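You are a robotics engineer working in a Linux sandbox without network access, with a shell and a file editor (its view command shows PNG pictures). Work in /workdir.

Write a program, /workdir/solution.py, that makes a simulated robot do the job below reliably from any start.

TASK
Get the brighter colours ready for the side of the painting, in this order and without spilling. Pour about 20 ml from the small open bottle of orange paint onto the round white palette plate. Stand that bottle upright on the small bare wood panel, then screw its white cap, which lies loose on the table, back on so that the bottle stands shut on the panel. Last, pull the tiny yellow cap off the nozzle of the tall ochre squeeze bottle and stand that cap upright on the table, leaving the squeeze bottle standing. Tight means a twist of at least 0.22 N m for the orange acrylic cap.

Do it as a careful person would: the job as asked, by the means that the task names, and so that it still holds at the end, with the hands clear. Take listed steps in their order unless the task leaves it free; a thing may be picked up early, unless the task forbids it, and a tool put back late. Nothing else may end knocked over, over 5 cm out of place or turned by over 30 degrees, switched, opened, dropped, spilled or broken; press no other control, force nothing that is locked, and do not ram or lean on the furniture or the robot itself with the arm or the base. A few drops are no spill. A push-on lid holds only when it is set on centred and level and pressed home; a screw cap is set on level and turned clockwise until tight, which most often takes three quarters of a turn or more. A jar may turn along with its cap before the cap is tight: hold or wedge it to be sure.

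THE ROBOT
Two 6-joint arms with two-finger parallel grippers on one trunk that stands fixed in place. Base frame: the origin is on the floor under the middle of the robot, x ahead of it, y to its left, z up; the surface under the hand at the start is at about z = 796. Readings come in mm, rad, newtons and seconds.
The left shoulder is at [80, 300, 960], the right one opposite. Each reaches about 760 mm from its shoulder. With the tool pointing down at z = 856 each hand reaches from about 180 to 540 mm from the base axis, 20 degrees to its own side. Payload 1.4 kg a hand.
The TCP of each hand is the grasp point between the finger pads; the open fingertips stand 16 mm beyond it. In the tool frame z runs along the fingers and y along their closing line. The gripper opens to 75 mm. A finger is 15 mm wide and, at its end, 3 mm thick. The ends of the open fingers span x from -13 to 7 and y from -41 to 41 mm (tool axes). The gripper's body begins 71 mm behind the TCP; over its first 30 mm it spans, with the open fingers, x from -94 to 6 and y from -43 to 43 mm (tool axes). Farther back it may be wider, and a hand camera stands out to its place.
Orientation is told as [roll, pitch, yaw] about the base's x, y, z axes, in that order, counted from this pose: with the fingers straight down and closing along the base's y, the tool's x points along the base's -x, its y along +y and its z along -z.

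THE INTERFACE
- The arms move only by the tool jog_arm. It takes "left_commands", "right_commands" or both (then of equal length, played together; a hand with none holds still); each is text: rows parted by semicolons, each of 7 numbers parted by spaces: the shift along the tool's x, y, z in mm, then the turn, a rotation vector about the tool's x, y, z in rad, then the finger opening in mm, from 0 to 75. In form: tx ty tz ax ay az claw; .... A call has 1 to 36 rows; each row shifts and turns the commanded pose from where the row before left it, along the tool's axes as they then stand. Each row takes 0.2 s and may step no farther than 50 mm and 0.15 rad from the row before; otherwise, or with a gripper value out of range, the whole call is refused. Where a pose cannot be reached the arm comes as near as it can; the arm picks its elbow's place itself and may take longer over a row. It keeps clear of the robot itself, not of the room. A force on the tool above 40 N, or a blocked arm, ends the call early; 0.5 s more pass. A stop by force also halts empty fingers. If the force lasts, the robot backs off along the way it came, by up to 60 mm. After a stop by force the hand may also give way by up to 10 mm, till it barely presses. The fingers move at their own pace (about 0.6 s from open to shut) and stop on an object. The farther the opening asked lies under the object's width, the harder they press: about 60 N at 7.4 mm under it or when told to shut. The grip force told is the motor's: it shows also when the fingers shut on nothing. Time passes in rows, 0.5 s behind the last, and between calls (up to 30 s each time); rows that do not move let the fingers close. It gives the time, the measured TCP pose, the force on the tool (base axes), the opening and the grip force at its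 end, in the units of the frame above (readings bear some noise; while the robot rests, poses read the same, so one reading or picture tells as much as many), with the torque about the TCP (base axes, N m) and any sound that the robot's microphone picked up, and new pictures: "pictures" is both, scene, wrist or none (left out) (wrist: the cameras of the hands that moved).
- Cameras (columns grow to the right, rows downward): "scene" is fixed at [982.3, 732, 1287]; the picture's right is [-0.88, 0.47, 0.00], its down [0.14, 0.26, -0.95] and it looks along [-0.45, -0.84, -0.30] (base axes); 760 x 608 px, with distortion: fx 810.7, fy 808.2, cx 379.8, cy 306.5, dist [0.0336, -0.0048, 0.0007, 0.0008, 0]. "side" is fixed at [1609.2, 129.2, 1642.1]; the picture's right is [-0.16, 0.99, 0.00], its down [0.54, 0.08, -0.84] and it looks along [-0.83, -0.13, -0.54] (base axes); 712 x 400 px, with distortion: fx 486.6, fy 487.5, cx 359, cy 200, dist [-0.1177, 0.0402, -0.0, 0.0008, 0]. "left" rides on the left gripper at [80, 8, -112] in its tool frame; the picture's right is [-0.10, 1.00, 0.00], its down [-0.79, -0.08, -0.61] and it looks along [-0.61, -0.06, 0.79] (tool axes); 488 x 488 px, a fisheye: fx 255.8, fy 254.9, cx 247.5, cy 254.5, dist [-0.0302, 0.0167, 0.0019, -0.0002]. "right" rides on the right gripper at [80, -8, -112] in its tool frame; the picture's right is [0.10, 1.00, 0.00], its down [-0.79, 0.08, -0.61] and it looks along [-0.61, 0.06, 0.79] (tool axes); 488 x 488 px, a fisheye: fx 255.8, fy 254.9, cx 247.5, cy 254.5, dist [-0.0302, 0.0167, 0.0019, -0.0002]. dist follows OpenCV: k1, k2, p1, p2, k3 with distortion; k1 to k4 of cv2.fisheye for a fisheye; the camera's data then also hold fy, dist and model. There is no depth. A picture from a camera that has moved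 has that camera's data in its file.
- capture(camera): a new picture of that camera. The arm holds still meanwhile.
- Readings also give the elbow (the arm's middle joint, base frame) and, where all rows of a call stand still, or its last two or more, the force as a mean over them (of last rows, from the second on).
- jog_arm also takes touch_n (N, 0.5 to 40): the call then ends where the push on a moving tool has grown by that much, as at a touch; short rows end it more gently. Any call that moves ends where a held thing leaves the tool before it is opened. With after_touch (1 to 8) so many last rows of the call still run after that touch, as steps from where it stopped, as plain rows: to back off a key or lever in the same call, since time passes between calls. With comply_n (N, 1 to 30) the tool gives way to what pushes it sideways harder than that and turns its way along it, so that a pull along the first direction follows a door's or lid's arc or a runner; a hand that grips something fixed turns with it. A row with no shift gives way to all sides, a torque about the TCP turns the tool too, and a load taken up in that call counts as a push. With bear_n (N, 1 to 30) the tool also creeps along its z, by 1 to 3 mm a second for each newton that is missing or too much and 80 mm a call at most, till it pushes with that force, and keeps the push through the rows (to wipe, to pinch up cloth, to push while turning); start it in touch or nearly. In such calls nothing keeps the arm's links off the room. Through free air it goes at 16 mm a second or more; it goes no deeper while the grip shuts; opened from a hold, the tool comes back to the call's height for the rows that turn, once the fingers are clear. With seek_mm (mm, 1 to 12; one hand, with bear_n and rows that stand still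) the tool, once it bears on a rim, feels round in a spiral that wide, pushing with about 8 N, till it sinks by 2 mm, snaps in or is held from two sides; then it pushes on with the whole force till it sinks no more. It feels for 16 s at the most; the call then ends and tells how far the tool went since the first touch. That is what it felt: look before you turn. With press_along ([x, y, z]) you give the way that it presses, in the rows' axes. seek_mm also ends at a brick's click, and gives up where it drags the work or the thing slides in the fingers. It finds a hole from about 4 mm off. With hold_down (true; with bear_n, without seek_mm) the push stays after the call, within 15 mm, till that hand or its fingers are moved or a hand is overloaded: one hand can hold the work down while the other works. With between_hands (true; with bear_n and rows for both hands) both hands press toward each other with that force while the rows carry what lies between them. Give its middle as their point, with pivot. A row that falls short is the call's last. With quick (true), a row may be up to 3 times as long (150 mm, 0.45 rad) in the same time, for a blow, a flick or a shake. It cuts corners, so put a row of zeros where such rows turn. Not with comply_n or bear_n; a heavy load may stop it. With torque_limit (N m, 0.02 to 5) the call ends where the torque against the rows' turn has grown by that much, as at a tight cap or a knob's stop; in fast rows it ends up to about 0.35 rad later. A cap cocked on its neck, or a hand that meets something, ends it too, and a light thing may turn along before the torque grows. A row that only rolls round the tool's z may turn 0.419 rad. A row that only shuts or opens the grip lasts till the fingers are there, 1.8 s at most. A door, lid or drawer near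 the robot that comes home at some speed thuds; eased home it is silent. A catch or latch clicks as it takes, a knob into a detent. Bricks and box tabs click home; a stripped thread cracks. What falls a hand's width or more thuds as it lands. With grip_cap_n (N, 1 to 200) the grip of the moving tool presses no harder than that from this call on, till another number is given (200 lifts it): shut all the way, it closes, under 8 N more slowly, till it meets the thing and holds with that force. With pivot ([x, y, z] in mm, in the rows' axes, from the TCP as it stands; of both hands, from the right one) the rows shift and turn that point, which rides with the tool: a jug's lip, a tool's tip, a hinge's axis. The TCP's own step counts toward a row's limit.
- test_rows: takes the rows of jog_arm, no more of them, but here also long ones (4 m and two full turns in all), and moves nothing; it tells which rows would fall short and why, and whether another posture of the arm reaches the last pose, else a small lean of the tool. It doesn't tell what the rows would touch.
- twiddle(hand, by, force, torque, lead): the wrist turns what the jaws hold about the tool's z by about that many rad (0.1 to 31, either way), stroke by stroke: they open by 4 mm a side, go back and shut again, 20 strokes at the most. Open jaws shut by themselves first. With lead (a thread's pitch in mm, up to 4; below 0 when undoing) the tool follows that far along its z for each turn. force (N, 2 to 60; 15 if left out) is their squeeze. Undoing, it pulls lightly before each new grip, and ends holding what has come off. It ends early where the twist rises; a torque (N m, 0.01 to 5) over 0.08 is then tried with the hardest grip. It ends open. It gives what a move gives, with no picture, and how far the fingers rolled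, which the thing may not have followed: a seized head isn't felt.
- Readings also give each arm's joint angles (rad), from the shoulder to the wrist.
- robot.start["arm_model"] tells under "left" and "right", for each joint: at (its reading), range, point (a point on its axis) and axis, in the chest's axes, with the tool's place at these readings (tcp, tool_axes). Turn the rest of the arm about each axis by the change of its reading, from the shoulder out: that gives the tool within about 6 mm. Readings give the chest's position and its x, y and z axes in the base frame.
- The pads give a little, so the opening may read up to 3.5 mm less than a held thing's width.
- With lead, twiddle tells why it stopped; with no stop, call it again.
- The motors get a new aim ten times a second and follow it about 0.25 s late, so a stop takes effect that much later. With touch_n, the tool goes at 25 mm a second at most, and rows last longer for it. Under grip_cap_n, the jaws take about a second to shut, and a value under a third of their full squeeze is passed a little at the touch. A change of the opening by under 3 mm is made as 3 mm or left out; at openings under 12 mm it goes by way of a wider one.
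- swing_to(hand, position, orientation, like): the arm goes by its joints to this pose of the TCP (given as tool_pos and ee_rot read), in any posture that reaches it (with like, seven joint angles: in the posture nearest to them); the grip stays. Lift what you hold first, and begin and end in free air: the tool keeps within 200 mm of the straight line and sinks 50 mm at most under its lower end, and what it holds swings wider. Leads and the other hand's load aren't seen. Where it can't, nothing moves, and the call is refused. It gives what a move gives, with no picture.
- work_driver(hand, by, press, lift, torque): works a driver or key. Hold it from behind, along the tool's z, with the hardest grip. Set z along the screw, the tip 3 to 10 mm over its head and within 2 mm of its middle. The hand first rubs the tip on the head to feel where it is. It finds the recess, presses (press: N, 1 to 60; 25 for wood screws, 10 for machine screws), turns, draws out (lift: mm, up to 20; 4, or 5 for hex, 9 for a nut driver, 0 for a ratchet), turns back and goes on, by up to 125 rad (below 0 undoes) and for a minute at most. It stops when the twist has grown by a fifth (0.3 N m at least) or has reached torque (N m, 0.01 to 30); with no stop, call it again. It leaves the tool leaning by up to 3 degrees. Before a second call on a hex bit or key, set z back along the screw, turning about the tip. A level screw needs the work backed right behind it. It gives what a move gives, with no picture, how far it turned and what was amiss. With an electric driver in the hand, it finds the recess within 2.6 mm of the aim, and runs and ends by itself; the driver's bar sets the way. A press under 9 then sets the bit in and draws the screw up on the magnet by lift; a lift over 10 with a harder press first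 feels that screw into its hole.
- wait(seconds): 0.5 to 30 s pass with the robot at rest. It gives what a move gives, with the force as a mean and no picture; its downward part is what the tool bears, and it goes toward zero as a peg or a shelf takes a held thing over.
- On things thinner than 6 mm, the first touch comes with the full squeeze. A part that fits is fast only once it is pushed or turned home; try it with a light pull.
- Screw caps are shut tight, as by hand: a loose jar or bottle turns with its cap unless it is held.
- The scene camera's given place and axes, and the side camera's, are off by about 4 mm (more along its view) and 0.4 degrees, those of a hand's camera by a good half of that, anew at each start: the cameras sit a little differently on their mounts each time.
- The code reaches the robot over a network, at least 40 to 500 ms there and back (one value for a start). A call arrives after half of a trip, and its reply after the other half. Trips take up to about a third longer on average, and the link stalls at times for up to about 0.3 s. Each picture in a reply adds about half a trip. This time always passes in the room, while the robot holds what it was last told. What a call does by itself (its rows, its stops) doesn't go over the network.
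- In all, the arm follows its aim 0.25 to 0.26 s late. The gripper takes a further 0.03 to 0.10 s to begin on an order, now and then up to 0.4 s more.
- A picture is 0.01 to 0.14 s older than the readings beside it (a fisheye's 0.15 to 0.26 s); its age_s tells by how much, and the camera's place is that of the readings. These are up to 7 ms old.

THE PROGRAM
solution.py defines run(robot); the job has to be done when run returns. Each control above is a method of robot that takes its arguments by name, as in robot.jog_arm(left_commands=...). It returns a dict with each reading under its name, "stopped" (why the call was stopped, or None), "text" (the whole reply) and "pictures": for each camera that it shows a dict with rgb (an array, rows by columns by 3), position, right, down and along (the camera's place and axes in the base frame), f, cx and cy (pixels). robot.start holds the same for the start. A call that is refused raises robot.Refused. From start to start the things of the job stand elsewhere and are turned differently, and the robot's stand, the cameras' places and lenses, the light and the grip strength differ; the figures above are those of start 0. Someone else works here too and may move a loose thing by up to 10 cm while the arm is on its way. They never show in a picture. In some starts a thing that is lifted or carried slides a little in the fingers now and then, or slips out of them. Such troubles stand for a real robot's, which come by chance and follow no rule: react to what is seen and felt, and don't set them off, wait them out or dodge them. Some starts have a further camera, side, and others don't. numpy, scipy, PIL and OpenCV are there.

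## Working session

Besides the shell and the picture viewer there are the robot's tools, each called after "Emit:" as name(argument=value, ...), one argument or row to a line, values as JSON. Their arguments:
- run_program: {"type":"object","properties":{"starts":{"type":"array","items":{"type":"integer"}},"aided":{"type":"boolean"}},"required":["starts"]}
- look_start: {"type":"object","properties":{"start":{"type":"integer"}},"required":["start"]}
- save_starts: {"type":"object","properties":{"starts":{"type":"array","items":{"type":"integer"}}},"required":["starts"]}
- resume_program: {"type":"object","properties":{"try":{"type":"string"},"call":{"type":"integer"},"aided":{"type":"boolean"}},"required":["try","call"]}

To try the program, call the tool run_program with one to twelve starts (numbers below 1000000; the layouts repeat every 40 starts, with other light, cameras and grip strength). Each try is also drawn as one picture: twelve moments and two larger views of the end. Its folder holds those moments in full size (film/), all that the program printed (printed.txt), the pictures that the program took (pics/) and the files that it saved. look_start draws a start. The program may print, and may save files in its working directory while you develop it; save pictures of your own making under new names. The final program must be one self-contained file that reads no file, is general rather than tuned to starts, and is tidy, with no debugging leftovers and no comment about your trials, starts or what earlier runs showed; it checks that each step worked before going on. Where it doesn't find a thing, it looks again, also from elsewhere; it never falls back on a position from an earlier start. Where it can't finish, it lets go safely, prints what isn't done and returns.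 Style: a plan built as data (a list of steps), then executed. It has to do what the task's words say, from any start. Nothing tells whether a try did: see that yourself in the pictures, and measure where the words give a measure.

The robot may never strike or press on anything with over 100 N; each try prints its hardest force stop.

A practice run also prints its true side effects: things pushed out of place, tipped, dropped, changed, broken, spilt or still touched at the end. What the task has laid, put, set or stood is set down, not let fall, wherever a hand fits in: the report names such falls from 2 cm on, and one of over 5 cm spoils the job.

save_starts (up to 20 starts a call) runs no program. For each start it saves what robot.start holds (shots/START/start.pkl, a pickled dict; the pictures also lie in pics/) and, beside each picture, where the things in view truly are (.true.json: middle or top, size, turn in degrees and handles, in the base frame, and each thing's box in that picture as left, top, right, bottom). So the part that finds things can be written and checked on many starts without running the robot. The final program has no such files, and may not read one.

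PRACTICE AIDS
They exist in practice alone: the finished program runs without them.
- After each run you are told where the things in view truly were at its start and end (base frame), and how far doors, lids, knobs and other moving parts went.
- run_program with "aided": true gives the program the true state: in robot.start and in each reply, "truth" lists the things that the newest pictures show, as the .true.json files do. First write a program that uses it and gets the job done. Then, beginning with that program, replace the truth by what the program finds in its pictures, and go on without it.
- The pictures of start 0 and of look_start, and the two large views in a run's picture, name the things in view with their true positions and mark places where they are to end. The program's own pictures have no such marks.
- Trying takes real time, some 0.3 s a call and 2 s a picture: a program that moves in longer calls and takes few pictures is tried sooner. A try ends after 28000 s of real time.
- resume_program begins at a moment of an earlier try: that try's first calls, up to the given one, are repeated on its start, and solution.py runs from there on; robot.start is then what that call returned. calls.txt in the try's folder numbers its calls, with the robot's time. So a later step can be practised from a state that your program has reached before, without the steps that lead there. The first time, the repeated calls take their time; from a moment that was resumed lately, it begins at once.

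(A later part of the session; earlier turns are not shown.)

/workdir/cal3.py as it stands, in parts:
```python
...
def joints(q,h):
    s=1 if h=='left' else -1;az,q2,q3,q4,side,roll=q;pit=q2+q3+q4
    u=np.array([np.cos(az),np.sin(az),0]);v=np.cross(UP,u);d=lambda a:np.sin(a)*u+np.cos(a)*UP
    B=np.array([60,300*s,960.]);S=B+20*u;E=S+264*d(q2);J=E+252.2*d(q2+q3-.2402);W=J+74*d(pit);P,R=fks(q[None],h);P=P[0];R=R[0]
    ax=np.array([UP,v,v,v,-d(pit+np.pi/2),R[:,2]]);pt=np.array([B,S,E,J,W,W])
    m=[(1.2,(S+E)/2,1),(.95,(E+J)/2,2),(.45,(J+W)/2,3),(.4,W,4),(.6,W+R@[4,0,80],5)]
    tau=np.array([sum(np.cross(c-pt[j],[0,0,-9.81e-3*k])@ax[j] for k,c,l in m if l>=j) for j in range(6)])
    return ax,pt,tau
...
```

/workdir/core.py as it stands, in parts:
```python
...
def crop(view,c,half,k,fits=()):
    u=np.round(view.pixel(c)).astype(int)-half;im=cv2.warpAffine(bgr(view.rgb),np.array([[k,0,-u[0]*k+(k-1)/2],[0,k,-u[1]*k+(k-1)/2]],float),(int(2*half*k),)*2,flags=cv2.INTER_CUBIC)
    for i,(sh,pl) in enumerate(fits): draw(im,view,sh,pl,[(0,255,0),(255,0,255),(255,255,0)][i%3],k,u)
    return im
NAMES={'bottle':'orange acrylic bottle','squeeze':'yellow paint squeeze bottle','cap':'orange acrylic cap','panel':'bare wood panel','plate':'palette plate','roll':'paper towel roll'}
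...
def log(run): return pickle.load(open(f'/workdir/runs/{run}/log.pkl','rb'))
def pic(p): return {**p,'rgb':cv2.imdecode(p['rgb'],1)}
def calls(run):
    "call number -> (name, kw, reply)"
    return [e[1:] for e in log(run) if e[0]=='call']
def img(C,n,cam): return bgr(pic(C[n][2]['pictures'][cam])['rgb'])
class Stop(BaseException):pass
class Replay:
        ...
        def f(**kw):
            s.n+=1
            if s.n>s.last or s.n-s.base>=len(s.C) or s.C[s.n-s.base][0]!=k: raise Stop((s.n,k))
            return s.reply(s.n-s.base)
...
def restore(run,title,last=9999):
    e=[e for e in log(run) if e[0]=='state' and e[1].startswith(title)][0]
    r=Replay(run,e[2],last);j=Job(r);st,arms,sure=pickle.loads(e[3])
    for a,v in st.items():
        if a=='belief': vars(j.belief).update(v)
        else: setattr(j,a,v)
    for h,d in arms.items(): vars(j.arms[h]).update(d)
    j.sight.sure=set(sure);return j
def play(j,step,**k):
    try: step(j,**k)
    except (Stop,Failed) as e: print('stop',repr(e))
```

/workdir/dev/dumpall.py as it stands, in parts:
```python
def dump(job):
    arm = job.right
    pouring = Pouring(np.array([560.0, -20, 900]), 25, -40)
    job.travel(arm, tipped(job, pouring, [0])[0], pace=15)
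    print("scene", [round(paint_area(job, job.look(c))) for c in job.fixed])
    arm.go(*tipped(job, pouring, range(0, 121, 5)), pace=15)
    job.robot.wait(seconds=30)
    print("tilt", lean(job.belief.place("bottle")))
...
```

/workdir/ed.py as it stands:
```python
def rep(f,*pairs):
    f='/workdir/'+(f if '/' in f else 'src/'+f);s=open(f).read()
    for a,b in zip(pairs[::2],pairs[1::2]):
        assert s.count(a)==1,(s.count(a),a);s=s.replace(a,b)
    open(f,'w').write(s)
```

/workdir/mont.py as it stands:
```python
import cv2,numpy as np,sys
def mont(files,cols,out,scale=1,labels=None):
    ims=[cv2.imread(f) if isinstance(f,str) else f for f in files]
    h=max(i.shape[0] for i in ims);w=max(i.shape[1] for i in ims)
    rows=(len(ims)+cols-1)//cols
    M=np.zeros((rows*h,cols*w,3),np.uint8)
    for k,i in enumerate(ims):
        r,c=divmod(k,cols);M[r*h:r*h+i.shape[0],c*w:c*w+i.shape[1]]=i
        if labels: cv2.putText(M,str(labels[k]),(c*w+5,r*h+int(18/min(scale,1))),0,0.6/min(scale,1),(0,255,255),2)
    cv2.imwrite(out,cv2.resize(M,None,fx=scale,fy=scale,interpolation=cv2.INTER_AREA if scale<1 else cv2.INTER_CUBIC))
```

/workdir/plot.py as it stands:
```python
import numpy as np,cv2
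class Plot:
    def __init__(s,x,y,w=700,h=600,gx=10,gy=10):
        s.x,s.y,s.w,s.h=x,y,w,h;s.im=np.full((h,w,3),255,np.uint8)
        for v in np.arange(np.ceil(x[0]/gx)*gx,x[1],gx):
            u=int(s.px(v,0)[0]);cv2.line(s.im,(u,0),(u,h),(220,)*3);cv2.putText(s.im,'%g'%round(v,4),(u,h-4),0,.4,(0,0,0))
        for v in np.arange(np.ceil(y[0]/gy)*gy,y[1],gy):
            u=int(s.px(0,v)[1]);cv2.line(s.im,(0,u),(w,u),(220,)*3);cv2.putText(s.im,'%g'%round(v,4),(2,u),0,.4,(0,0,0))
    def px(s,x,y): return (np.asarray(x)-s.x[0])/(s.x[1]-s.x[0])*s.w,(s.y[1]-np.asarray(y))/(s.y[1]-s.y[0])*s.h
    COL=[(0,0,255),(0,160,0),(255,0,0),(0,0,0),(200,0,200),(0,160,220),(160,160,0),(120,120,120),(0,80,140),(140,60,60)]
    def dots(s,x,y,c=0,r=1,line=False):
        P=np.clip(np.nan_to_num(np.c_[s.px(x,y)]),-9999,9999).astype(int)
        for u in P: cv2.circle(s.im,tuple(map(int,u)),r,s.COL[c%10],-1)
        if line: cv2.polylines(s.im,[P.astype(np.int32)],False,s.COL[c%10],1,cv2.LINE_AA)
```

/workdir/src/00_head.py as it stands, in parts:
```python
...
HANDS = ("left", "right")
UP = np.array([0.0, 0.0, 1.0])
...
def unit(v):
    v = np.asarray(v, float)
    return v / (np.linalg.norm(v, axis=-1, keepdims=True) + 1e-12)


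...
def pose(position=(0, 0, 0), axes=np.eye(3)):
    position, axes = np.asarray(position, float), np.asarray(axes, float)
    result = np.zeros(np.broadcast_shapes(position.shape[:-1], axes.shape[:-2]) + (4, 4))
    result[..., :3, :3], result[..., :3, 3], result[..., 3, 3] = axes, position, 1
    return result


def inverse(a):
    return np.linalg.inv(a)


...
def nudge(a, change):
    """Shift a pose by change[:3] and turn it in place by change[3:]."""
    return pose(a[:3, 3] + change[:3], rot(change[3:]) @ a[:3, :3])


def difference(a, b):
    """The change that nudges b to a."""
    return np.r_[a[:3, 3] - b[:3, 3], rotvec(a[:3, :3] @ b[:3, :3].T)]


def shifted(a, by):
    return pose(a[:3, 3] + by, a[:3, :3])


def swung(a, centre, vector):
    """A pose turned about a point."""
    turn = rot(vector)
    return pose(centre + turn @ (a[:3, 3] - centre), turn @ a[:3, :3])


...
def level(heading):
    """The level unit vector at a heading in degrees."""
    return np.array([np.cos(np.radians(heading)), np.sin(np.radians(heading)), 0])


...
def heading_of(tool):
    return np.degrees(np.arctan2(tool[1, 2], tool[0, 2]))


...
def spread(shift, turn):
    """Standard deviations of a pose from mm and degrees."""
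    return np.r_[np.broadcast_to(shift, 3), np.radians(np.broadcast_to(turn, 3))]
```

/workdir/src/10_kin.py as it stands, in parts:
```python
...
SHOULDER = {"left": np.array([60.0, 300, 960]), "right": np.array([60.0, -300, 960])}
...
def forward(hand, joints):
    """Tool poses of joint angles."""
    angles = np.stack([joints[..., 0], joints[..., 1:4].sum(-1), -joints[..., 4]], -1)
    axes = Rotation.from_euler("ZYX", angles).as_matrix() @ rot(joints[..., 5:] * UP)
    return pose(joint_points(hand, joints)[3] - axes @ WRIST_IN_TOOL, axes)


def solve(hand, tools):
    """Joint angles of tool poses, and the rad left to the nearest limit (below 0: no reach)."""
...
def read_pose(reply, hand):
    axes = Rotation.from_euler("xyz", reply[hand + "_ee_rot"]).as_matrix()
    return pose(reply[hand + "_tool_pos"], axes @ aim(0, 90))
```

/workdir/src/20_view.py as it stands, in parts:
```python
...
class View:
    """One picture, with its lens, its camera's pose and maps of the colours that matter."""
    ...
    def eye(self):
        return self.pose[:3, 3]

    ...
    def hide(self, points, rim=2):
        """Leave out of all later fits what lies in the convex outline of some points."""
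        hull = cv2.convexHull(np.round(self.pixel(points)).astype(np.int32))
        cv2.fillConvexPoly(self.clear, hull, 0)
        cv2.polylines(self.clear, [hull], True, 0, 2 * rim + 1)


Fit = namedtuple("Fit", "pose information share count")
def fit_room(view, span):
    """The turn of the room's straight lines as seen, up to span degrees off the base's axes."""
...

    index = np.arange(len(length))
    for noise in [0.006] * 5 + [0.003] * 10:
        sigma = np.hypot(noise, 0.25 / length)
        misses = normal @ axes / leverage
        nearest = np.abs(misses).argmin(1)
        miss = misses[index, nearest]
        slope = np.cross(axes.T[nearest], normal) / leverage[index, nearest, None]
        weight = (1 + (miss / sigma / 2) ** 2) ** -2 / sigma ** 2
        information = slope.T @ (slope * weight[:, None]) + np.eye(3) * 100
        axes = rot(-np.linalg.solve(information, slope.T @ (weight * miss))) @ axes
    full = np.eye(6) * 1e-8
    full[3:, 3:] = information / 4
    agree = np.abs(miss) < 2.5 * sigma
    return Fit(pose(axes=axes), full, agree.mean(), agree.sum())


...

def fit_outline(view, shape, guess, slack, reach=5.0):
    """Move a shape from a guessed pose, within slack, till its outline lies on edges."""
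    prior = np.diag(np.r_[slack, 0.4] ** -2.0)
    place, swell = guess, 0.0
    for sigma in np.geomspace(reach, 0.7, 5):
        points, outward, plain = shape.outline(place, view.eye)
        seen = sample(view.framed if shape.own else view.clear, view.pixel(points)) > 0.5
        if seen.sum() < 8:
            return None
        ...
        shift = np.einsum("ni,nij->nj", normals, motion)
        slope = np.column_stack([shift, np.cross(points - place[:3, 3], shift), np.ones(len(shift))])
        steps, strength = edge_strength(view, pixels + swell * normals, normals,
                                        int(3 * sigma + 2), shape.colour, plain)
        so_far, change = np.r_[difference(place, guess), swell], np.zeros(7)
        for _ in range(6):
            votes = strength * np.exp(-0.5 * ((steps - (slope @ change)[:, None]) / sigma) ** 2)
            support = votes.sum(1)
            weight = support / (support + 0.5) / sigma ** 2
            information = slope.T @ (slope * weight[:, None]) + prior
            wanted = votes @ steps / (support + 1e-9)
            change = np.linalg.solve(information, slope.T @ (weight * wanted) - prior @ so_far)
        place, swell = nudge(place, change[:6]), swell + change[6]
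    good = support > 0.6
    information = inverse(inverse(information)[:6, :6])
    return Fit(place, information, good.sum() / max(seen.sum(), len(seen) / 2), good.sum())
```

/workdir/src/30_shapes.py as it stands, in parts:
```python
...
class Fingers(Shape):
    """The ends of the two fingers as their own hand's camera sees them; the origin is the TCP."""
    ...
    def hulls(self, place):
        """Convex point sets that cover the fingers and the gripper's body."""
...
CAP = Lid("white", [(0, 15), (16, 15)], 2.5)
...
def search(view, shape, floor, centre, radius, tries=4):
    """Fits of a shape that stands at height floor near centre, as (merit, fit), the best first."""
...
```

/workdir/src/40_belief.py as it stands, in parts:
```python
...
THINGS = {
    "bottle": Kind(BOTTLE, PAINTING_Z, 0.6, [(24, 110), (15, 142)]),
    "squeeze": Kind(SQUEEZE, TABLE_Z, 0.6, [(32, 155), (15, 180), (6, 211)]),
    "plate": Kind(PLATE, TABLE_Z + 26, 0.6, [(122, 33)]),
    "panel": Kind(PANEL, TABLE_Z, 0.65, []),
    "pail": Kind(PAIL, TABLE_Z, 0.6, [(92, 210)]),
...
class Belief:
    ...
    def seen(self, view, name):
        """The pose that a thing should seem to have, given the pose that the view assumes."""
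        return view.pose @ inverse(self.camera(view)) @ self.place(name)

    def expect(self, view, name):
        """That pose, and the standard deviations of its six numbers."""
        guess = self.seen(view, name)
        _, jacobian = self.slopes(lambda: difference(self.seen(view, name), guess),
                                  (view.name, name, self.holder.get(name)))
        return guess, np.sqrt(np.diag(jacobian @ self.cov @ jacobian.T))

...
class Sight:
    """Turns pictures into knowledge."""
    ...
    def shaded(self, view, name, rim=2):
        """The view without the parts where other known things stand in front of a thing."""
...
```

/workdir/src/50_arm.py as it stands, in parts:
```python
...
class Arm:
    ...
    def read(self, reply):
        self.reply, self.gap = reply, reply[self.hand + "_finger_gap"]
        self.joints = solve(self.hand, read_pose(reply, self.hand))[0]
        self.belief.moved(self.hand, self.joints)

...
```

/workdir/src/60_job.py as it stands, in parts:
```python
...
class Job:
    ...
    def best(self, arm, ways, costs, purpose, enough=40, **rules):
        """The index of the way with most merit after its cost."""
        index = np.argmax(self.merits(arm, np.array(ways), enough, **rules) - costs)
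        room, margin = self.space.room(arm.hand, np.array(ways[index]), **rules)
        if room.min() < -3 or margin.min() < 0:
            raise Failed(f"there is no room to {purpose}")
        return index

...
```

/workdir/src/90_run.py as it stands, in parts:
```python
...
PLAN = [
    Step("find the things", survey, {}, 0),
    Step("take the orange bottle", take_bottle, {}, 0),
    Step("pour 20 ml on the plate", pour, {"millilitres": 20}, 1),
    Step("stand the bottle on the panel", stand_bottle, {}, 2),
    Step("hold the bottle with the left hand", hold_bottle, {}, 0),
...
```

View /workdir/v/a.png

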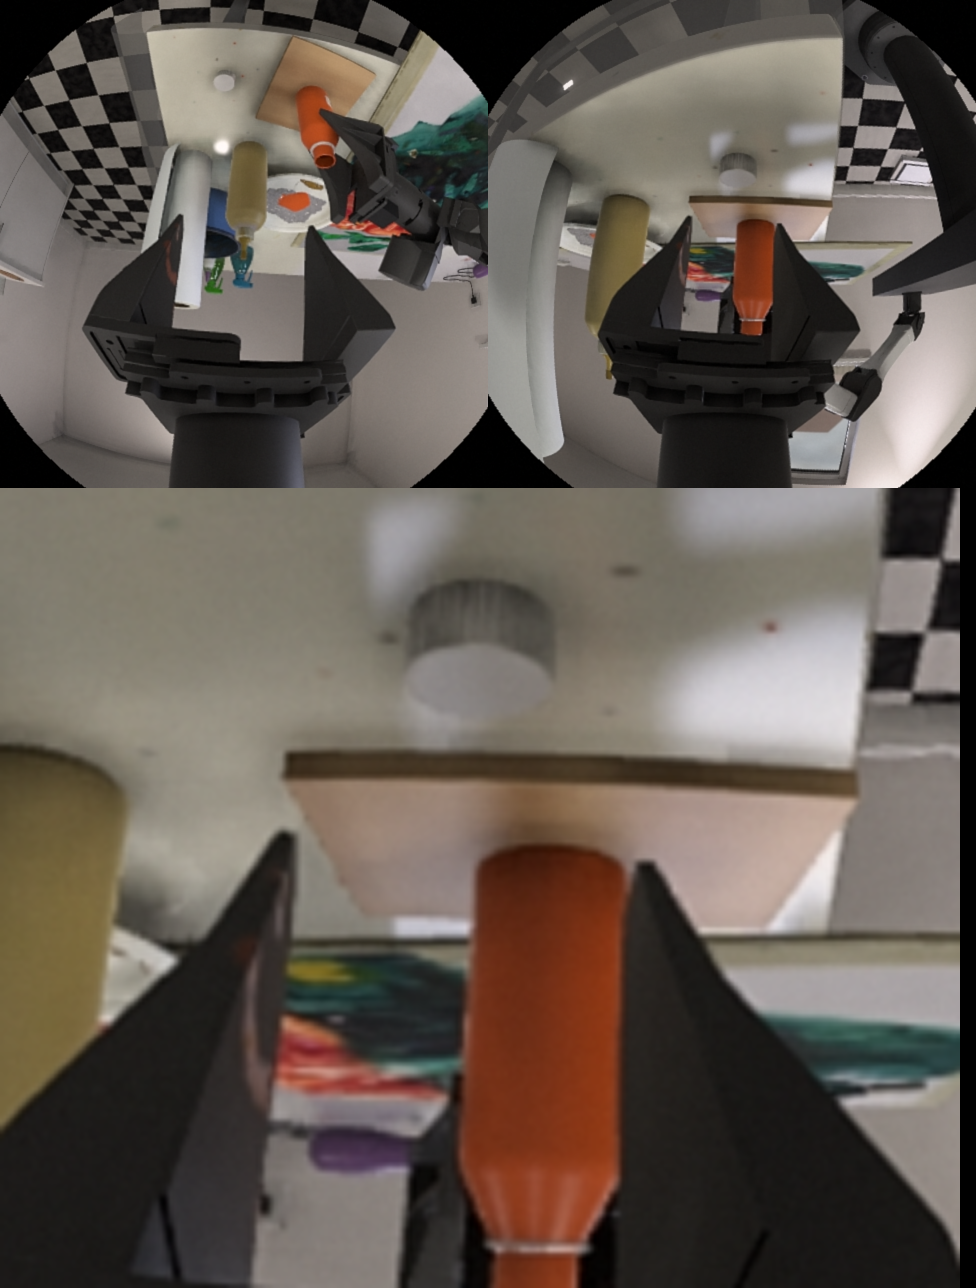

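```bash
cd /workdir && cat > t18.py <<'E'
import core
from core import *
j=restore('018_start8','take the white',83);b=j.belief
got=[]
tr=Sight.track
def t2(s,view,name,*a,**k):
    if name=='cap' and j.robot.n==83: got.append(view);raise Stop()
    return tr(s,view,name,*a,**k)
Sight.track=t2
play(j,take_cap);v=got[0]
guess,sigma=b.expect(v,'cap');px=np.linalg.norm(guess[:3,3]-v.eye)/v.focal[0];print(sigma*[1,1,1,57,57,57],px)
ims=[]
for reach in (5,2.5):
  for off in [(0,0)]+[level(a)[:2]*4 for a in range(0,360,60)]:
    t=time.time();f=fit_outline(v,CAP,shifted(guess,v.pose[:3,:2]@off),3*sigma+spread(2,1),reach)
    print(reach,np.round(off),'%.2f'%f.share,difference(f.pose,guess)*[1,1,1,57,57,57],'%.3f'%(time.time()-t))
    ims.append(crop(v,guess[:3,3],35,2.5,[(CAP,guess),(CAP,f.pose)]))
cv2.imwrite('v/a.png',np.vstack([np.hstack(ims[:7]),np.hstack(ims[7:])]))
E
python3 t18.py
```

```text
stop Stop()
[1.95 1.95 2.12 0.39 0.37 4.13] 0.811840644742671
5 [0 0] 0.67 [-5.67 -9.82 14.06 10.49 -4.27 -3.97] 0.010
5 [4. 0.] 0.67 [-5.66 -9.77 14.02 10.51 -4.24 -3.87] 0.009
5 [2. 3.] 0.67 [-5.71 -9.91 14.12 10.53 -4.27 -3.79] 0.010
5 [-2.  3.] 0.67 [-5.72 -9.91 14.11 10.56 -4.28 -3.88] 0.010
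5 [-4.  0.] 0.67 [-5.67 -9.79 14.04 10.5  -4.25 -3.97] 0.009
5 [-2. -3.] 0.80 [  6.78  29.45 -23.09 -13.52   3.45  -1.79] 0.009
5 [ 2. -3.] 0.80 [  6.6   29.24 -22.84 -13.28   3.59  -0.97] 0.010
2.5 [0 0] 0.80 [-0.94  6.86 -0.3   1.12 -0.22  0.03] 0.009
2.5 [4. 0.] 0.80 [-0.95  6.85 -0.29  1.14 -0.23  0.03] 0.009
2.5 [2. 3.] 0.80 [-0.99  6.71 -0.21  1.14 -0.25  0.01] 0.009
2.5 [-2.  3.] 0.80 [-0.98  6.72 -0.21  1.15 -0.23  0.03] 0.009
2.5 [-4.  0.] 0.80 [-0.94  6.83 -0.29  1.11 -0.23  0.04] 0.009
2.5 [-2. -3.] 0.80 [-0.9   6.98 -0.38  1.09 -0.23  0.02] 0.009
2.5 [ 2. -3.] 0.80 [-0.9   6.99 -0.39  1.1  -0.24  0.02] 0.009
```

View /workdir/v/a.png

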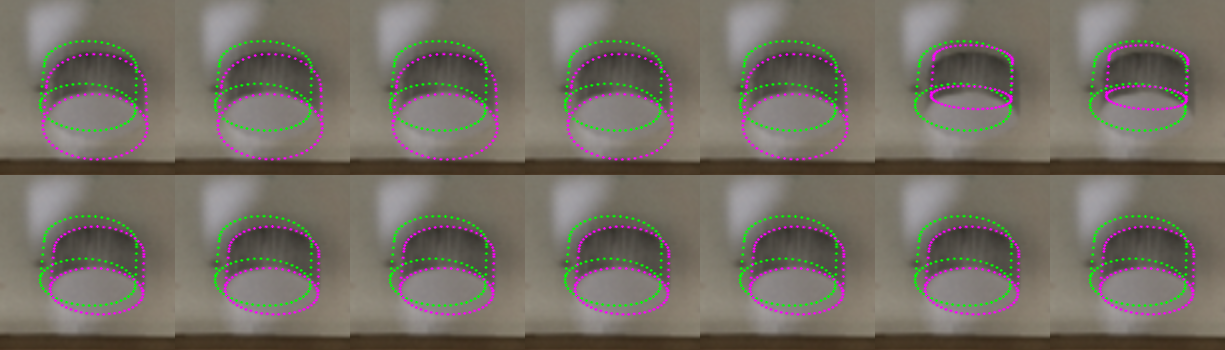

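```bash
cd /workdir && cat > t19.py <<'E'
"collect track calls from logs"
import core
from core import *
out=[];tr=Sight.track
def t2(s,view,name,shape=None,least=0.65):
    v=s.shaded(view,name);guess,sigma=s.belief.expect(v,name)
    r=tr(s,view,name,shape,least)
    if v.name in HANDS:
        out.append((cur,j.robot.n,name,v.name,v.clear.astype(np.uint8),v.pose.copy(),guess,sigma,r))
    return r
Sight.track=t2
for cur in sys.argv[1:]:
    j=restore(cur,'find')
    for st in PLAN:
        try: st[1](j,**st[2])
        except (Stop,Failed) as e: print(cur,st[0],repr(e));break
print(len(out));pickle.dump(out,open('tracks.pkl','wb'))
E
timeout 550 python3 t19.py 018_start5 018_start8 018_start10 018_start11
cat > t20.py <<'E'
import core,collections
from core import *
D=pickle.load(open('tracks.pkl','rb'));CC={};rng=np.random.default_rng(0)
src=open('src/20_view.py').read();src=src[src.index('def fit_outline'):]
def variant(a,b):
    assert a in src;g=dict(vars(core));exec(src.replace(a,b),g);return g['fit_outline']
old=fit_outline
V={'old':old,'w1':variant('/ sigma ** 2\n            information','/ sigma ** 3 * 0.7\n            information'),'w2':variant('/ sigma ** 2\n            information','/ sigma ** 4 * 0.49\n            information')}
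R=collections.defaultdict(lambda:collections.defaultdict(list))
for run,n,name,cam,clear,P,guess,sigma,ok in D:
    if name in('roll','pail') or not ok and name!='cap': continue
    if len(R[name]['old'])>=4*22: continue
    if run not in CC: CC[run]=calls(run)
    v=View(cam,pic(CC[run][n][2]['pictures'][cam] if cam in CC[run][n][2].get('pictures',{}) else CC[run][n-1][2]['pictures'][cam]));v.clear=clear.astype(np.float32);v.pose=P;sh=THINGS[name].shape
    ref=old(v,sh,guess,3*sigma+spread(2,1),2.5)
    if not ref or ref.share<.7: continue
    px=np.linalg.norm(guess[:3,3]-v.eye)/v.focal[0];sg=np.maximum(sigma,spread(3,.5));reach=np.clip(1.5+sg[:3].max()/px,2,8)
    for k in range(4):
        g=nudge(ref.pose,rng.normal(0,1.6,6)*sg*[1,1,1,1,1,0])
        def good(f): 
            if not f: return False
            d=f.pose[:3,3]-ref.pose[:3,3];u=unit(ref.pose[:3,3]-v.eye);return np.linalg.norm(d-u*(d@u))<1.5*px+.5 and abs(d@u)<.04*px*v.focal[0]
        for key,F in V.items():
            fs=[F(v,sh,g,3*sg+spread(2,1),r) for r in (reach,reach/2)]
            R[name][key].append(good(fs[0]));R[name][key+'/2'].append(good(fs[1]));R[name][key+'b'].append(good(max(fs,key=lambda f:f.share if f else 0)))
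for name,r in R.items(): print('%8s'%name,len(r['old']),' '.join('%s %.2f'%(k,np.mean(x)) for k,x in r.items()))
E
timeout 500 python3 t20.py
```

```text
About 21 ml of paint lie on the plate.
018_start5 hold the bottle with the left hand Failed('the fingers did not close on the bottle')
About 18 ml of paint lie on the plate.
018_start8 take the white cap Failed('there is no room to reach the cap')
About 20 ml of paint lie on the plate.
The white cap is tight: it stood a twist of 0.87 N m.
018_start11 take the orange bottle Failed('the right arm was stopped: stopped in row 6 (right hand): the held thing left the tool; the commanded pose is now the measured one')
244
   panel 84 old 0.86 old/2 0.81 oldb 0.85 w1 0.89 w1/2 0.81 w1b 0.87 w2 0.88 w2/2 0.83 w2b 0.88
  bottle 88 old 0.81 old/2 0.74 oldb 0.81 w1 0.84 w1/2 0.76 w1b 0.84 w2 0.86 w2/2 0.77 w2b 0.86
 squeeze 72 old 1.00 old/2 1.00 oldb 1.00 w1 1.00 w1/2 1.00 w1b 1.00 w2 1.00 w2/2 1.00 w2b 1.00
   plate 72 old 0.93 old/2 0.89 oldb 0.90 w1 0.89 w1/2 0.90 w1b 0.88 w2 0.92 w2/2 0.88 w2b 0.89
     cap 88 old 0.49 old/2 0.50 oldb 0.56 w1 0.66 w1/2 0.56 w1b 0.67 w2 0.72 w2/2 0.65 w2b 0.72
     tip 16 old 0.31 old/2 0.19 oldb 0.31 w1 0.38 w1/2 0.31 w1b 0.44 w2 0.44 w2/2 0.25 w2b 0.44
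```

```bash
cd /workdir && python3 - <<'E'
s=open('t20.py').read()
s=s.replace("V={'old':old,'w1':variant('/ sigma ** 2\\n            information','/ sigma ** 3 * 0.7\\n            information'),","V={'old':old,")
a=s.index("            fs=[F(")
s=s[:a]+'''            sl=3*sg+spread(2,1);best=lambda fs:max(fs,key=lambda f:f.share if f else 0)
            R[name][key].append(good(F(v,sh,g,sl,reach)))
            for rr in (2.5,4):
                fs=[F(v,sh,shifted(g,v.pose[:3,:3]@o*2*sg[:3].max()),sl,rr) for o in [0*UP]+[level(a) for a in range(0,360,60)]]
                R[name][key+'m%g'%rr].append(good(best(fs)))
for name,r in R.items(): print('%8s'%name,len(r['old']),' '.join('%s %.2f'%(k,np.mean(x)) for k,x in r.items()))
'''
open('t20.py','w').write(s)
E
timeout 580 python3 t20.py
```

```text
   panel 84 old 0.86 oldm2.5 0.88 oldm4 0.86 w2 0.88 w2m2.5 0.88 w2m4 0.88
  bottle 88 old 0.81 oldm2.5 0.83 oldm4 0.84 w2 0.86 w2m2.5 0.86 w2m4 0.91
 squeeze 72 old 1.00 oldm2.5 1.00 oldm4 1.00 w2 1.00 w2m2.5 1.00 w2m4 1.00
   plate 72 old 0.93 oldm2.5 0.89 oldm4 0.88 w2 0.92 w2m2.5 0.92 w2m4 0.90
     cap 88 old 0.49 oldm2.5 0.65 oldm4 0.56 w2 0.72 w2m2.5 0.76 w2m4 0.78
     tip 16 old 0.31 oldm2.5 0.38 oldm4 0.31 w2 0.44 w2m2.5 0.38 w2m4 0.38
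```

```bash
cd /workdir && python3 - <<'E'
from ed import rep
rep('20_view.py','''            weight = support / (support + 0.5) / sigma ** 2
''','''            weight = support / (support + 0.5) * 0.5 / sigma ** 4      # coarse passes trust the guess
''')
E
cat > t21.py <<'E'
import core,collections
from core import *
D=pickle.load(open('tracks.pkl','rb'));CC={};rng=np.random.default_rng(0);ims=[]
for run,n,name,cam,clear,P,guess,sigma,ok in D:
    if name not in('cap','tip'): continue
    if run not in CC: CC[run]=calls(run)
    v=View(cam,pic(CC[run][n][2]['pictures'][cam] if cam in CC[run][n][2].get('pictures',{}) else CC[run][n-1][2]['pictures'][cam]));v.clear=clear.astype(np.float32);v.pose=P;sh=THINGS[name].shape
    px=np.linalg.norm(guess[:3,3]-v.eye)/v.focal[0];reach=np.clip(1.5+sigma[:3].max()/px,2,8)
    f=fit_outline(v,sh,guess,3*sigma+spread(2,1),reach)
    if not f: continue
    half=int(sh.radius/px*1.7+4);im=cv2.resize(crop(v,guess[:3,3],half,max(1,round(90/half)),[(sh,f.pose)]),(180,180),interpolation=cv2.INTER_AREA)
    cv2.putText(im,'%s %d %.2f %s'%(run[9:],n,f.share,'' if ok else 'NO'),(2,12),0,.45,(0,255,255));ims.append(im)
ims=ims[-42:]
while len(ims)%7: ims.append(ims[0]*0)
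cv2.imwrite('v/a.png',np.vstack([np.hstack(ims[i:i+7]) for i in range(0,len(ims),7)]))
E
python3 t21.py
```

```text
(no output)
```

View /workdir/v/a.png

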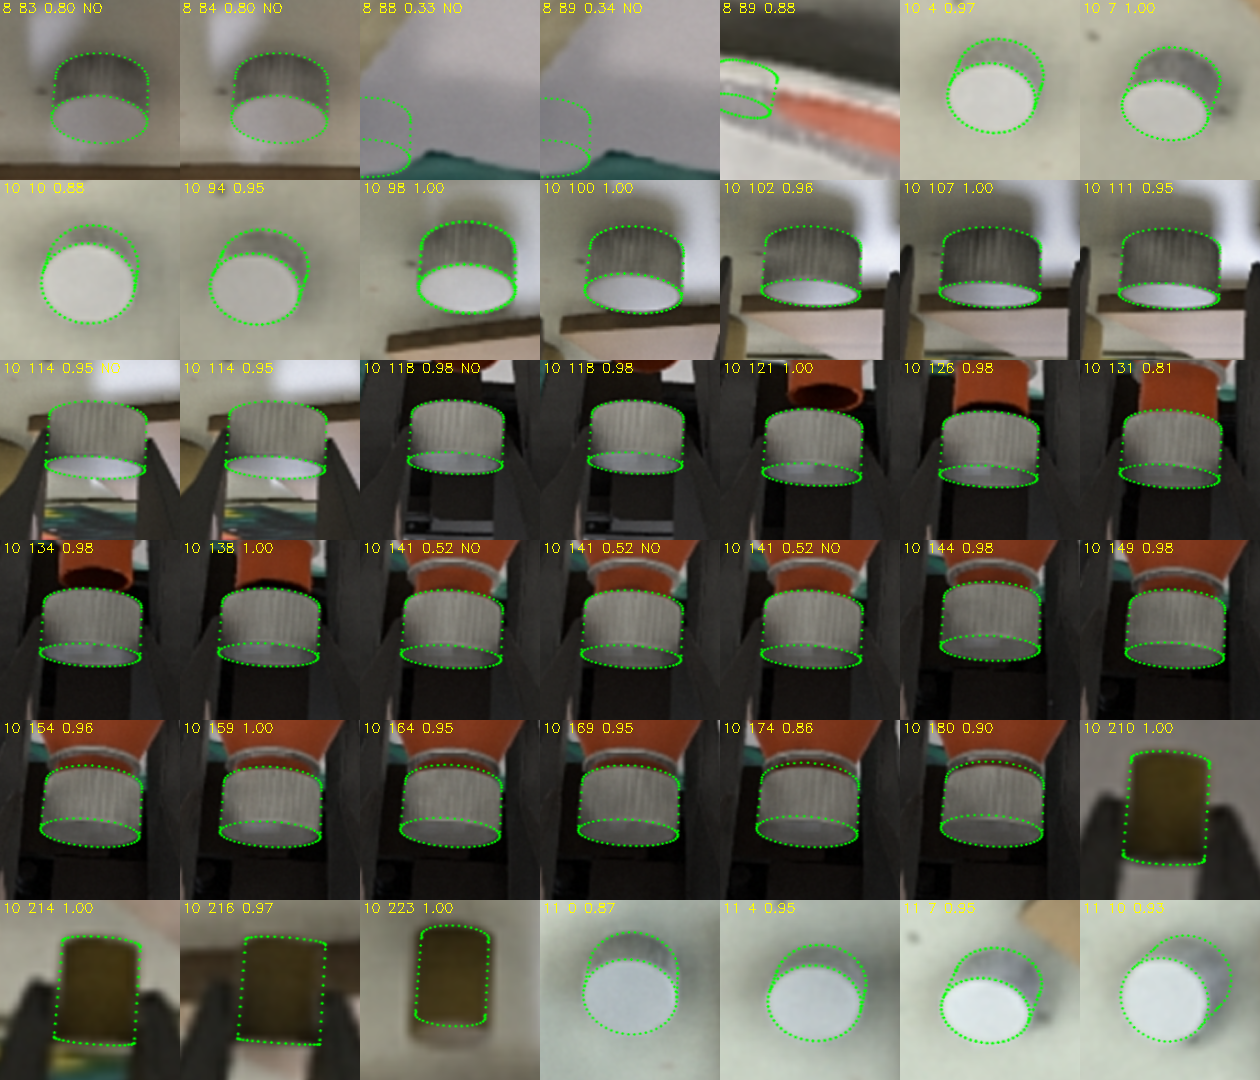

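```bash
cd /workdir && cat > t22.py <<'E'
"true TCP errors from logs: object fits + room fits + truth"
from core import *
rows=[]
for d in sorted(glob.glob('runs/0*/log.pkl')):
    run=d.split('/')[1];L=log(run)
    if [e for e in L if e[0]=='state'][0][2]: continue
    C=[e[1:] for e in L if e[0]=='call'];truth={};joints={};n=-1;info={}
    for i,c in enumerate(C):
        r=c[2]
        for h in HANDS:
            if h+'_tool_pos' in r: joints[h]=solve(h,read_pose(r,h))[0]
        now={t['name']:t for t in r.get('truth',[]) or []};info[i]=(dict(joints),now)
    # replay poses: view.pose at the time of each fit is unknown, so refit from scratch
    for e in L:
        if e[0]!='fuse' or e[2] not in HANDS or e[3] not in('bottle','cap','squeeze'): continue
        n,cam,name,fit=e[1],e[2],e[3],Fit(*e[4])
        if fit.share<.8 or cam not in C[n][2].get('pictures',{}): continue
        t=info[n][1].get(NAMES[name])
        if not t: continue
        q=info[n][0][cam];T=forward(cam,q);c=np.array(t['centre'],float)
        if name=='squeeze': c[2]=905.15
        if name=='bottle':
            if not(870<c[2]<877) : continue
        if name=='cap' and not (807<c[2]<809): continue
        if np.linalg.norm(c-T[:3,3])>150: continue
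        v=View(cam,pic(C[n][2]['pictures'][cam]));gap=[cc[2][cam+'_finger_gap'] for cc in C[:n+1] if cam+'_finger_gap' in cc[2]][-1]
        for p in Fingers(gap).hulls(T): v.hide(p)
        f=fit_room(v,10)
        if not f or f.count<85: continue
        v.pose=pose(v.told[:3,3],f.pose[:3,:3].T@v.told[:3,:3]);sh=THINGS[name].shape
        F=[x for x in search(v,sh,c[2]-sh.height/2,c[:2],45,2) if x[0]>1.2]
        if not F: continue
        g=fit_outline(v,sh,F[0][1].pose,spread(25,2),3)
        if g.share<.8: continue
        camT=shifted(v.pose,c-g.pose[:3,3]);Tt=camT@inverse(v.told)@T
        rows.append((run,cam,n,name,q,difference(Tt,T)))
pickle.dump(rows,open('tcp.pkl','wb'));print(len(rows))
E
timeout 570 python3 t22.py; python3 - <<'E'
import sys;sys.path.insert(0,'/workdir')
from core import *
import itertools
R=pickle.load(open('/workdir/tcp.pkl','rb'));seen=set()
for k,g in itertools.groupby(R,key=lambda r:(r[0],r[1],r[3],tuple((forward(r[1],r[4])[:2,3]/130).round()))):
    g=list(g);key=(k[0].split('_')[1],)+k[1:]
    if key in seen or len(g)<2:continue
    seen.add(key);d=np.median([r[5] for r in g],0);T=forward(k[1],g[-1][4]);print('%-12s %-5s %-7s %d'%(*k[:3],len(g)),T[:3,3].round(),'h%4.0f'%heading_of(T),'base',d[:3].round(),'tool',(d[:3]@T[:3,:3]).round(),'rot tool',np.degrees(d[3:]@T[:3,:3]).round(1))
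E
```

```text
Traceback (most recent call last):
  File "/workdir/t22.py", line 6, in <module>
    if [e for e in L if e[0]=='state'][0][2]: continue
       ~~~~~~~~~~~~~~~~~~~~~~~~~~~~~~~^^^
IndexError: list index out of range
Traceback (most recent call last):
  File "<stdin>", line 4, in <module>
FileNotFoundError: [Errno 2] No such file or directory: '/workdir/tcp.pkl'
```

```bash
cd /workdir && sed -i "s/if \[e for e in L if e\[0\]=='state'\]\[0\]\[2\]: continue/if ([e[2] for e in L if e[0]=='state'] or [0])[0] or not any(e[0]=='fuse' for e in L): continue/" t22.py && cat > t23.py <<'E'
from core import *
import itertools
R=pickle.load(open('/workdir/tcp.pkl','rb'));seen=set();G=[]
for k,g in itertools.groupby(R,key=lambda r:(r[0],r[1],r[3],tuple((forward(r[1],r[4])[:2,3]/130).round()))):
    g=list(g);key=(k[0].split('_')[1],)+k[1:]
    if key in seen or len(g)<2:continue
    seen.add(key);d=np.median([r[5] for r in g],0);T=forward(k[1],g[-1][4]);G.append((key[0],k[1],g[-1][4],d));print('%-12s %-5s %-7s %d'%(*k[:3],len(g)),T[:3,3].round(),'h%4.0f'%heading_of(T),'base',d[:3].round(),'tool',(d[:3]@T[:3,:3]).round(),'rot tool',np.degrees(d[3:]@T[:3,:3]).round(1))
pickle.dump(G,open('tcpg.pkl','wb'))
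E
timeout 570 python3 t22.py; python3 t23.py
```

```text
149
009_start1   right bottle  2 [455. -68. 895.] h  69 base [ 2. -1. -1.] tool [ 1. -2.  0.] rot tool [-1.7 -0.  -3.8]
009_start6   right bottle  2 [ 338. -145.  886.] h  75 base [-3. -2.  1.] tool [-0.  3. -3.] rot tool [-0.1 -0.1  0.8]
010_start19  right bottle  3 [410.   1. 892.] h  81 base [ 1. -1. -5.] tool [ 5. -2.  0.] rot tool [0.6 0.9 0.5]
011_start12  right bottle  3 [514. -18. 894.] h  54 base [  1.  -8. -10.] tool [11. -6. -3.] rot tool [-1.7  1.4 -4.2]
012_start0   right bottle  2 [470. -19. 884.] h  49 base [-1. -3.  2.] tool [-1. -1. -4.] rot tool [-2.1 -0.3 -5.2]
012_start0   left  bottle  4 [ 415. -190.  891.] h -67 base [-7. -0.  0.] tool [ 0. -7. -2.] rot tool [-2.2 -0.8 -5.2]
012_start24  right bottle  2 [685. -89. 908.] h  -4 base [  3.   0. -10.] tool [9. 0. 5.] rot tool [0.1 1.1 1.4]
012_start33  right bottle  4 [ 369. -117.  889.] h  85 base [ 1. -1. -2.] tool [ 3. -1. -1.] rot tool [-0.3  0.9 -2. ]
015_start3   right squeeze 4 [ 525. -369. 1016.] h -22 base [-1.  4. -2.] tool [3. 3. 0.] rot tool [-0.7 -1.   2. ]
015_start9   right squeeze 4 [ 660. -261. 1014.] h  -5 base [ -7.  -1. -21.] tool [20. -1. 10.] rot tool [-0.6  2.8 -0.7]
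016_start16  right bottle  2 [408. -78. 891.] h  79 base [-2.  2.  2.] tool [-3.  2.  1.] rot tool [-0.8 -1.2 -3. ]
016_start16  left  bottle  4 [ 481. -167.  902.] h -96 base [  9.  -2. -17.] tool [17.  9.  5.] rot tool [-0.5  3.3 -1.9]
016_start16  right bottle  4 [ 486. -180.  966.] h  92 base [ 1.  4. -2.] tool [-2. -1.  4.] rot tool [ 1.  -1.  -2.4]
016_start4   right bottle  2 [365. -92. 894.] h  85 base [-4.  3.  3.] tool [-3.  4.  1.] rot tool [-0.3 -0.7 -0.6]
016_start4   right bottle  3 [372. -41. 885.] h  85 base [-5.  2.  3.] tool [-3.  5.  0.] rot tool [-0.3 -1.  -0.6]
016_start4   left  bottle  2 [ 428. -180.  900.] h-100 base [ 12.  12. -20.] tool [23.  8. -9.] rot tool [ 0.7  2.2 -3.5]
018_start10  right bottle  2 [ 395. -113.  894.] h  89 base [ 3. -1.  2.] tool [-2. -3. -1.] rot tool [-1.  -1.8  1.1]
018_start10  left  bottle  2 [ 453. -148.  909.] h -94 base [-8.  5. 10.] tool [-8. -8. -7.] rot tool [-0.2 -2.3 -0.6]
018_start10  left  bottle  2 [ 473. -172.  882.] h -85 base [-8.  5. 11.] tool [-9. -7. -8.] rot tool [-0.  -2.5 -1. ]
018_start10  left  bottle  3 [ 479. -227.  873.] h -85 base [-10.   4.  11.] tool [-9. -9. -8.] rot tool [-0.6 -2.7 -1.2]
018_start10  right cap     5 [ 497. -368.  817.] h  64 base [3. 4. 0.] tool [-4. -1.  3.] rot tool [-0.6 -2.1  1.4]
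018_start10  right squeeze 4 [ 600. -268. 1019.] h   7 base [ 4. -4. -5.] tool [ 2. -5.  6.] rot tool [-3.   0.2  0.3]
018_start11  right bottle  2 [358.  20. 900.] h  96 base [-2. -1. -6.] tool [6. 2. 1.] rot tool [0.3 1.  2.5]
018_start5   right bottle  2 [388.  -9. 898.] h  81 base [  6.  -4. -12.] tool [13. -5. -1.] rot tool [1.9 1.  6.1]
018_start5   left  bottle  4 [ 470. -144.  902.] h -86 base [-17.   2.  16.] tool [-13. -18.  -8.] rot tool [-1.6 -3.6  3.9]
018_start8   right bottle  2 [454. -72. 894.] h  72 base [-2.  2.  1.] tool [-1.  3.  1.] rot tool [ 2.   0.1 -2.2]
018_start8   left  bottle  3 [ 459. -172.  886.] h-102 base [ 5. -6. -1.] tool [-1.  6.  5.] rot tool [-2.6  0.3  5.6]
```

```bash
cd /workdir && cat > t24.py <<'E'
from core import *
from scipy.optimize import minimize
G=pickle.load(open('tcpg.pkl','rb'));S={}
for s,h,q,d in G:
    J=np.array([difference(forward(h,q+1e-4*np.eye(6)[k]),forward(h,q))/1e-4 for k in range(6)]).T
    S.setdefault((s,h),[]).append((J,d))
def nll(x,show=0):
    s=np.exp(x);t=0;o=[]
    for k,g in S.items():
        J=np.vstack([a for a,_ in g]);d=np.concatenate([b for _,b in g])
        Cv=J@np.diag(np.radians(s[:6])**2)@J.T+np.kron(np.eye(len(g)),np.diag(spread(s[6],s[7])**2))
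        c=d@np.linalg.solve(Cv,d);t+=c+np.linalg.slogdet(Cv)[1]
        if show: print(k,len(g),'chi %.1f'%c,np.degrees(np.diag(np.radians(s[:6])**2)@J.T@np.linalg.solve(Cv,d)).round(1))
    return t/2
x0=np.log([.8,.6,.8,2,2,3,1.5,.5]);print(nll(x0));r=minimize(nll,x0);print(np.exp(r.x),r.fun);nll(r.x,1)
E
python3 t24.py
```

```text
0.6245029035330161
[0.26 0.94 0.   0.39 1.13 2.82 4.44 0.98] -69.215713791661
('start1', 'right') 1 chi 3.2 [ 0.   0.1 -0.  -0.   0.8 -3.5]
('start6', 'right') 1 chi 0.8 [-0.   0.   0.   0.   0.1  0.7]
('start19', 'right') 1 chi 0.8 [-0.   0.5  0.   0.  -0.6 -0. ]
('start12', 'right') 1 chi 7.5 [-0.1  1.   0.   0.1  0.6 -4.3]
('start0', 'right') 1 chi 5.7 [ 0.  -0.2  0.  -0.   1.1 -4.6]
('start0', 'left') 1 chi 8.2 [-0.1 -0.1  0.  -0.1  0.8 -4.8]
('start24', 'right') 1 chi 1.8 [-0.1  0.8  0.   0.   0.   1.6]
('start33', 'right') 1 chi 1.4 [ 0.   0.2  0.   0.  -0.3 -1.9]
('start3', 'right') 1 chi 2.2 [ 0.  -0.1  0.  -0.1  0.4  1.8]
('start9', 'right') 1 chi 8.3 [-0.   1.7  0.   0.4  0.5 -0.5]
('start16', 'right') 2 chi 4.3 [ 0.  -0.1 -0.  -0.2  0.8 -2.3]
('start16', 'left') 1 chi 11.4 [ 0.   1.4  0.   0.1  1.5 -0.3]
('start4', 'right') 2 chi 1.9 [ 0.1 -0.3  0.  -0.   0.7 -0.2]
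('start4', 'left') 1 chi 17.3 [ 0.4  1.7  0.   0.2  0.8 -1.4]
('start10', 'right') 3 chi 12.0 [-0.2  0.4 -0.  -0.1  1.7  0.4]
('start10', 'left') 3 chi 22.6 [ 0.1 -1.   0.  -0.1 -1.  -1.9]
('start11', 'right') 1 chi 1.3 [ 0.   0.6  0.   0.1 -0.4  1.7]
('start5', 'right') 1 chi 9.1 [-0.2  1.   0.   0.1 -1.6  4.5]
('start5', 'left') 1 chi 29.4 [-0.2 -1.5  0.  -0.1 -0.7  1.8]
('start8', 'right') 1 chi 4.6 [ 0.1 -0.3  0.  -0.  -0.7 -1.5]
('start8', 'left') 1 chi 8.2 [-0.1 -0.2 -0.  -0.1  1.3  4.7]
```

```bash
cd /workdir && cat > t24.py <<'E'
from core import *
from scipy.optimize import minimize
G=pickle.load(open('tcpg.pkl','rb'));S={}
for s,h,q,d in G:
    T=forward(h,q)
    J=np.array([difference(forward(h,q+1e-4*np.eye(6)[k]),T)/1e-4 for k in range(6)]).T*np.pi/180
    M=np.vstack([T[:3,:3],np.zeros((3,3))])
    B=np.array([difference(swung(T,SHOULDER[h],a*1e-4),T)/1e-4 for a in np.eye(3)]).T*np.pi/180
    Rt=np.vstack([np.zeros((3,3)),T[:3,:3]])*np.pi/180
    lev=J[2]*180/np.pi/500
    S.setdefault((s,h),[]).append((np.hstack([J,M,B,Rt,J*lev]),d))
def run(name,groups,x0):
    def sig(x):
        s=np.zeros(21)
        for g,v in zip(groups,x): s[list(g)]=abs(v)
        return s
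    def nll(x,show=0):
        s=sig(x);t=0
        for k,g in S.items():
            J=np.vstack([a for a,_ in g]);d=np.concatenate([b for _,b in g])
            Cv=J@np.diag(s**2)@J.T+np.kron(np.eye(len(g)),np.diag(spread(abs(x[-2])+.5,abs(x[-1])+.1)**2))
            c=d@np.linalg.solve(Cv,d);t+=c+np.linalg.slogdet(Cv)[1]
        return t/2
    r=minimize(nll,np.array(x0+[2,.7]),method='Powell');print(name,'%.1f'%r.fun,np.abs(r.x),'start %.1f'%nll(np.array(x0+[2,.7])))
J6=[[k] for k in range(6)];x=[.8,.6,.8,2,2,3]
run('joints+mount',J6+[[6,7,8]],x+[2.5])
run('+base',J6+[[6,7,8],[9,10],[11]],x+[2.5,.5,.5])
run('+tool rot',J6+[[6,7,8],[12,13]],x+[2.5,.5])
run('+sag',J6+[[6,7,8],[16],[17],[18]],x+[2.5,.5,.5,.5])
E
python3 t24.py
```

```text
joints+mount -91.5 [0.31 0.63 0.   2.05 1.39 3.02 6.02 0.58 0.26] start -62.9
+base -91.5 [0.3  0.64 0.   2.02 1.39 3.02 6.01 0.   0.04 0.58 0.26] start -62.0
+tool rot -97.0 [0.36 0.93 0.   0.66 1.13 2.95 4.51 0.98 0.36 0.3 ] start -65.3
+sag -92.6 [0.27 0.46 0.09 1.95 1.39 3.02 6.06 0.39 0.   2.2  0.49 0.24] start -64.3
```

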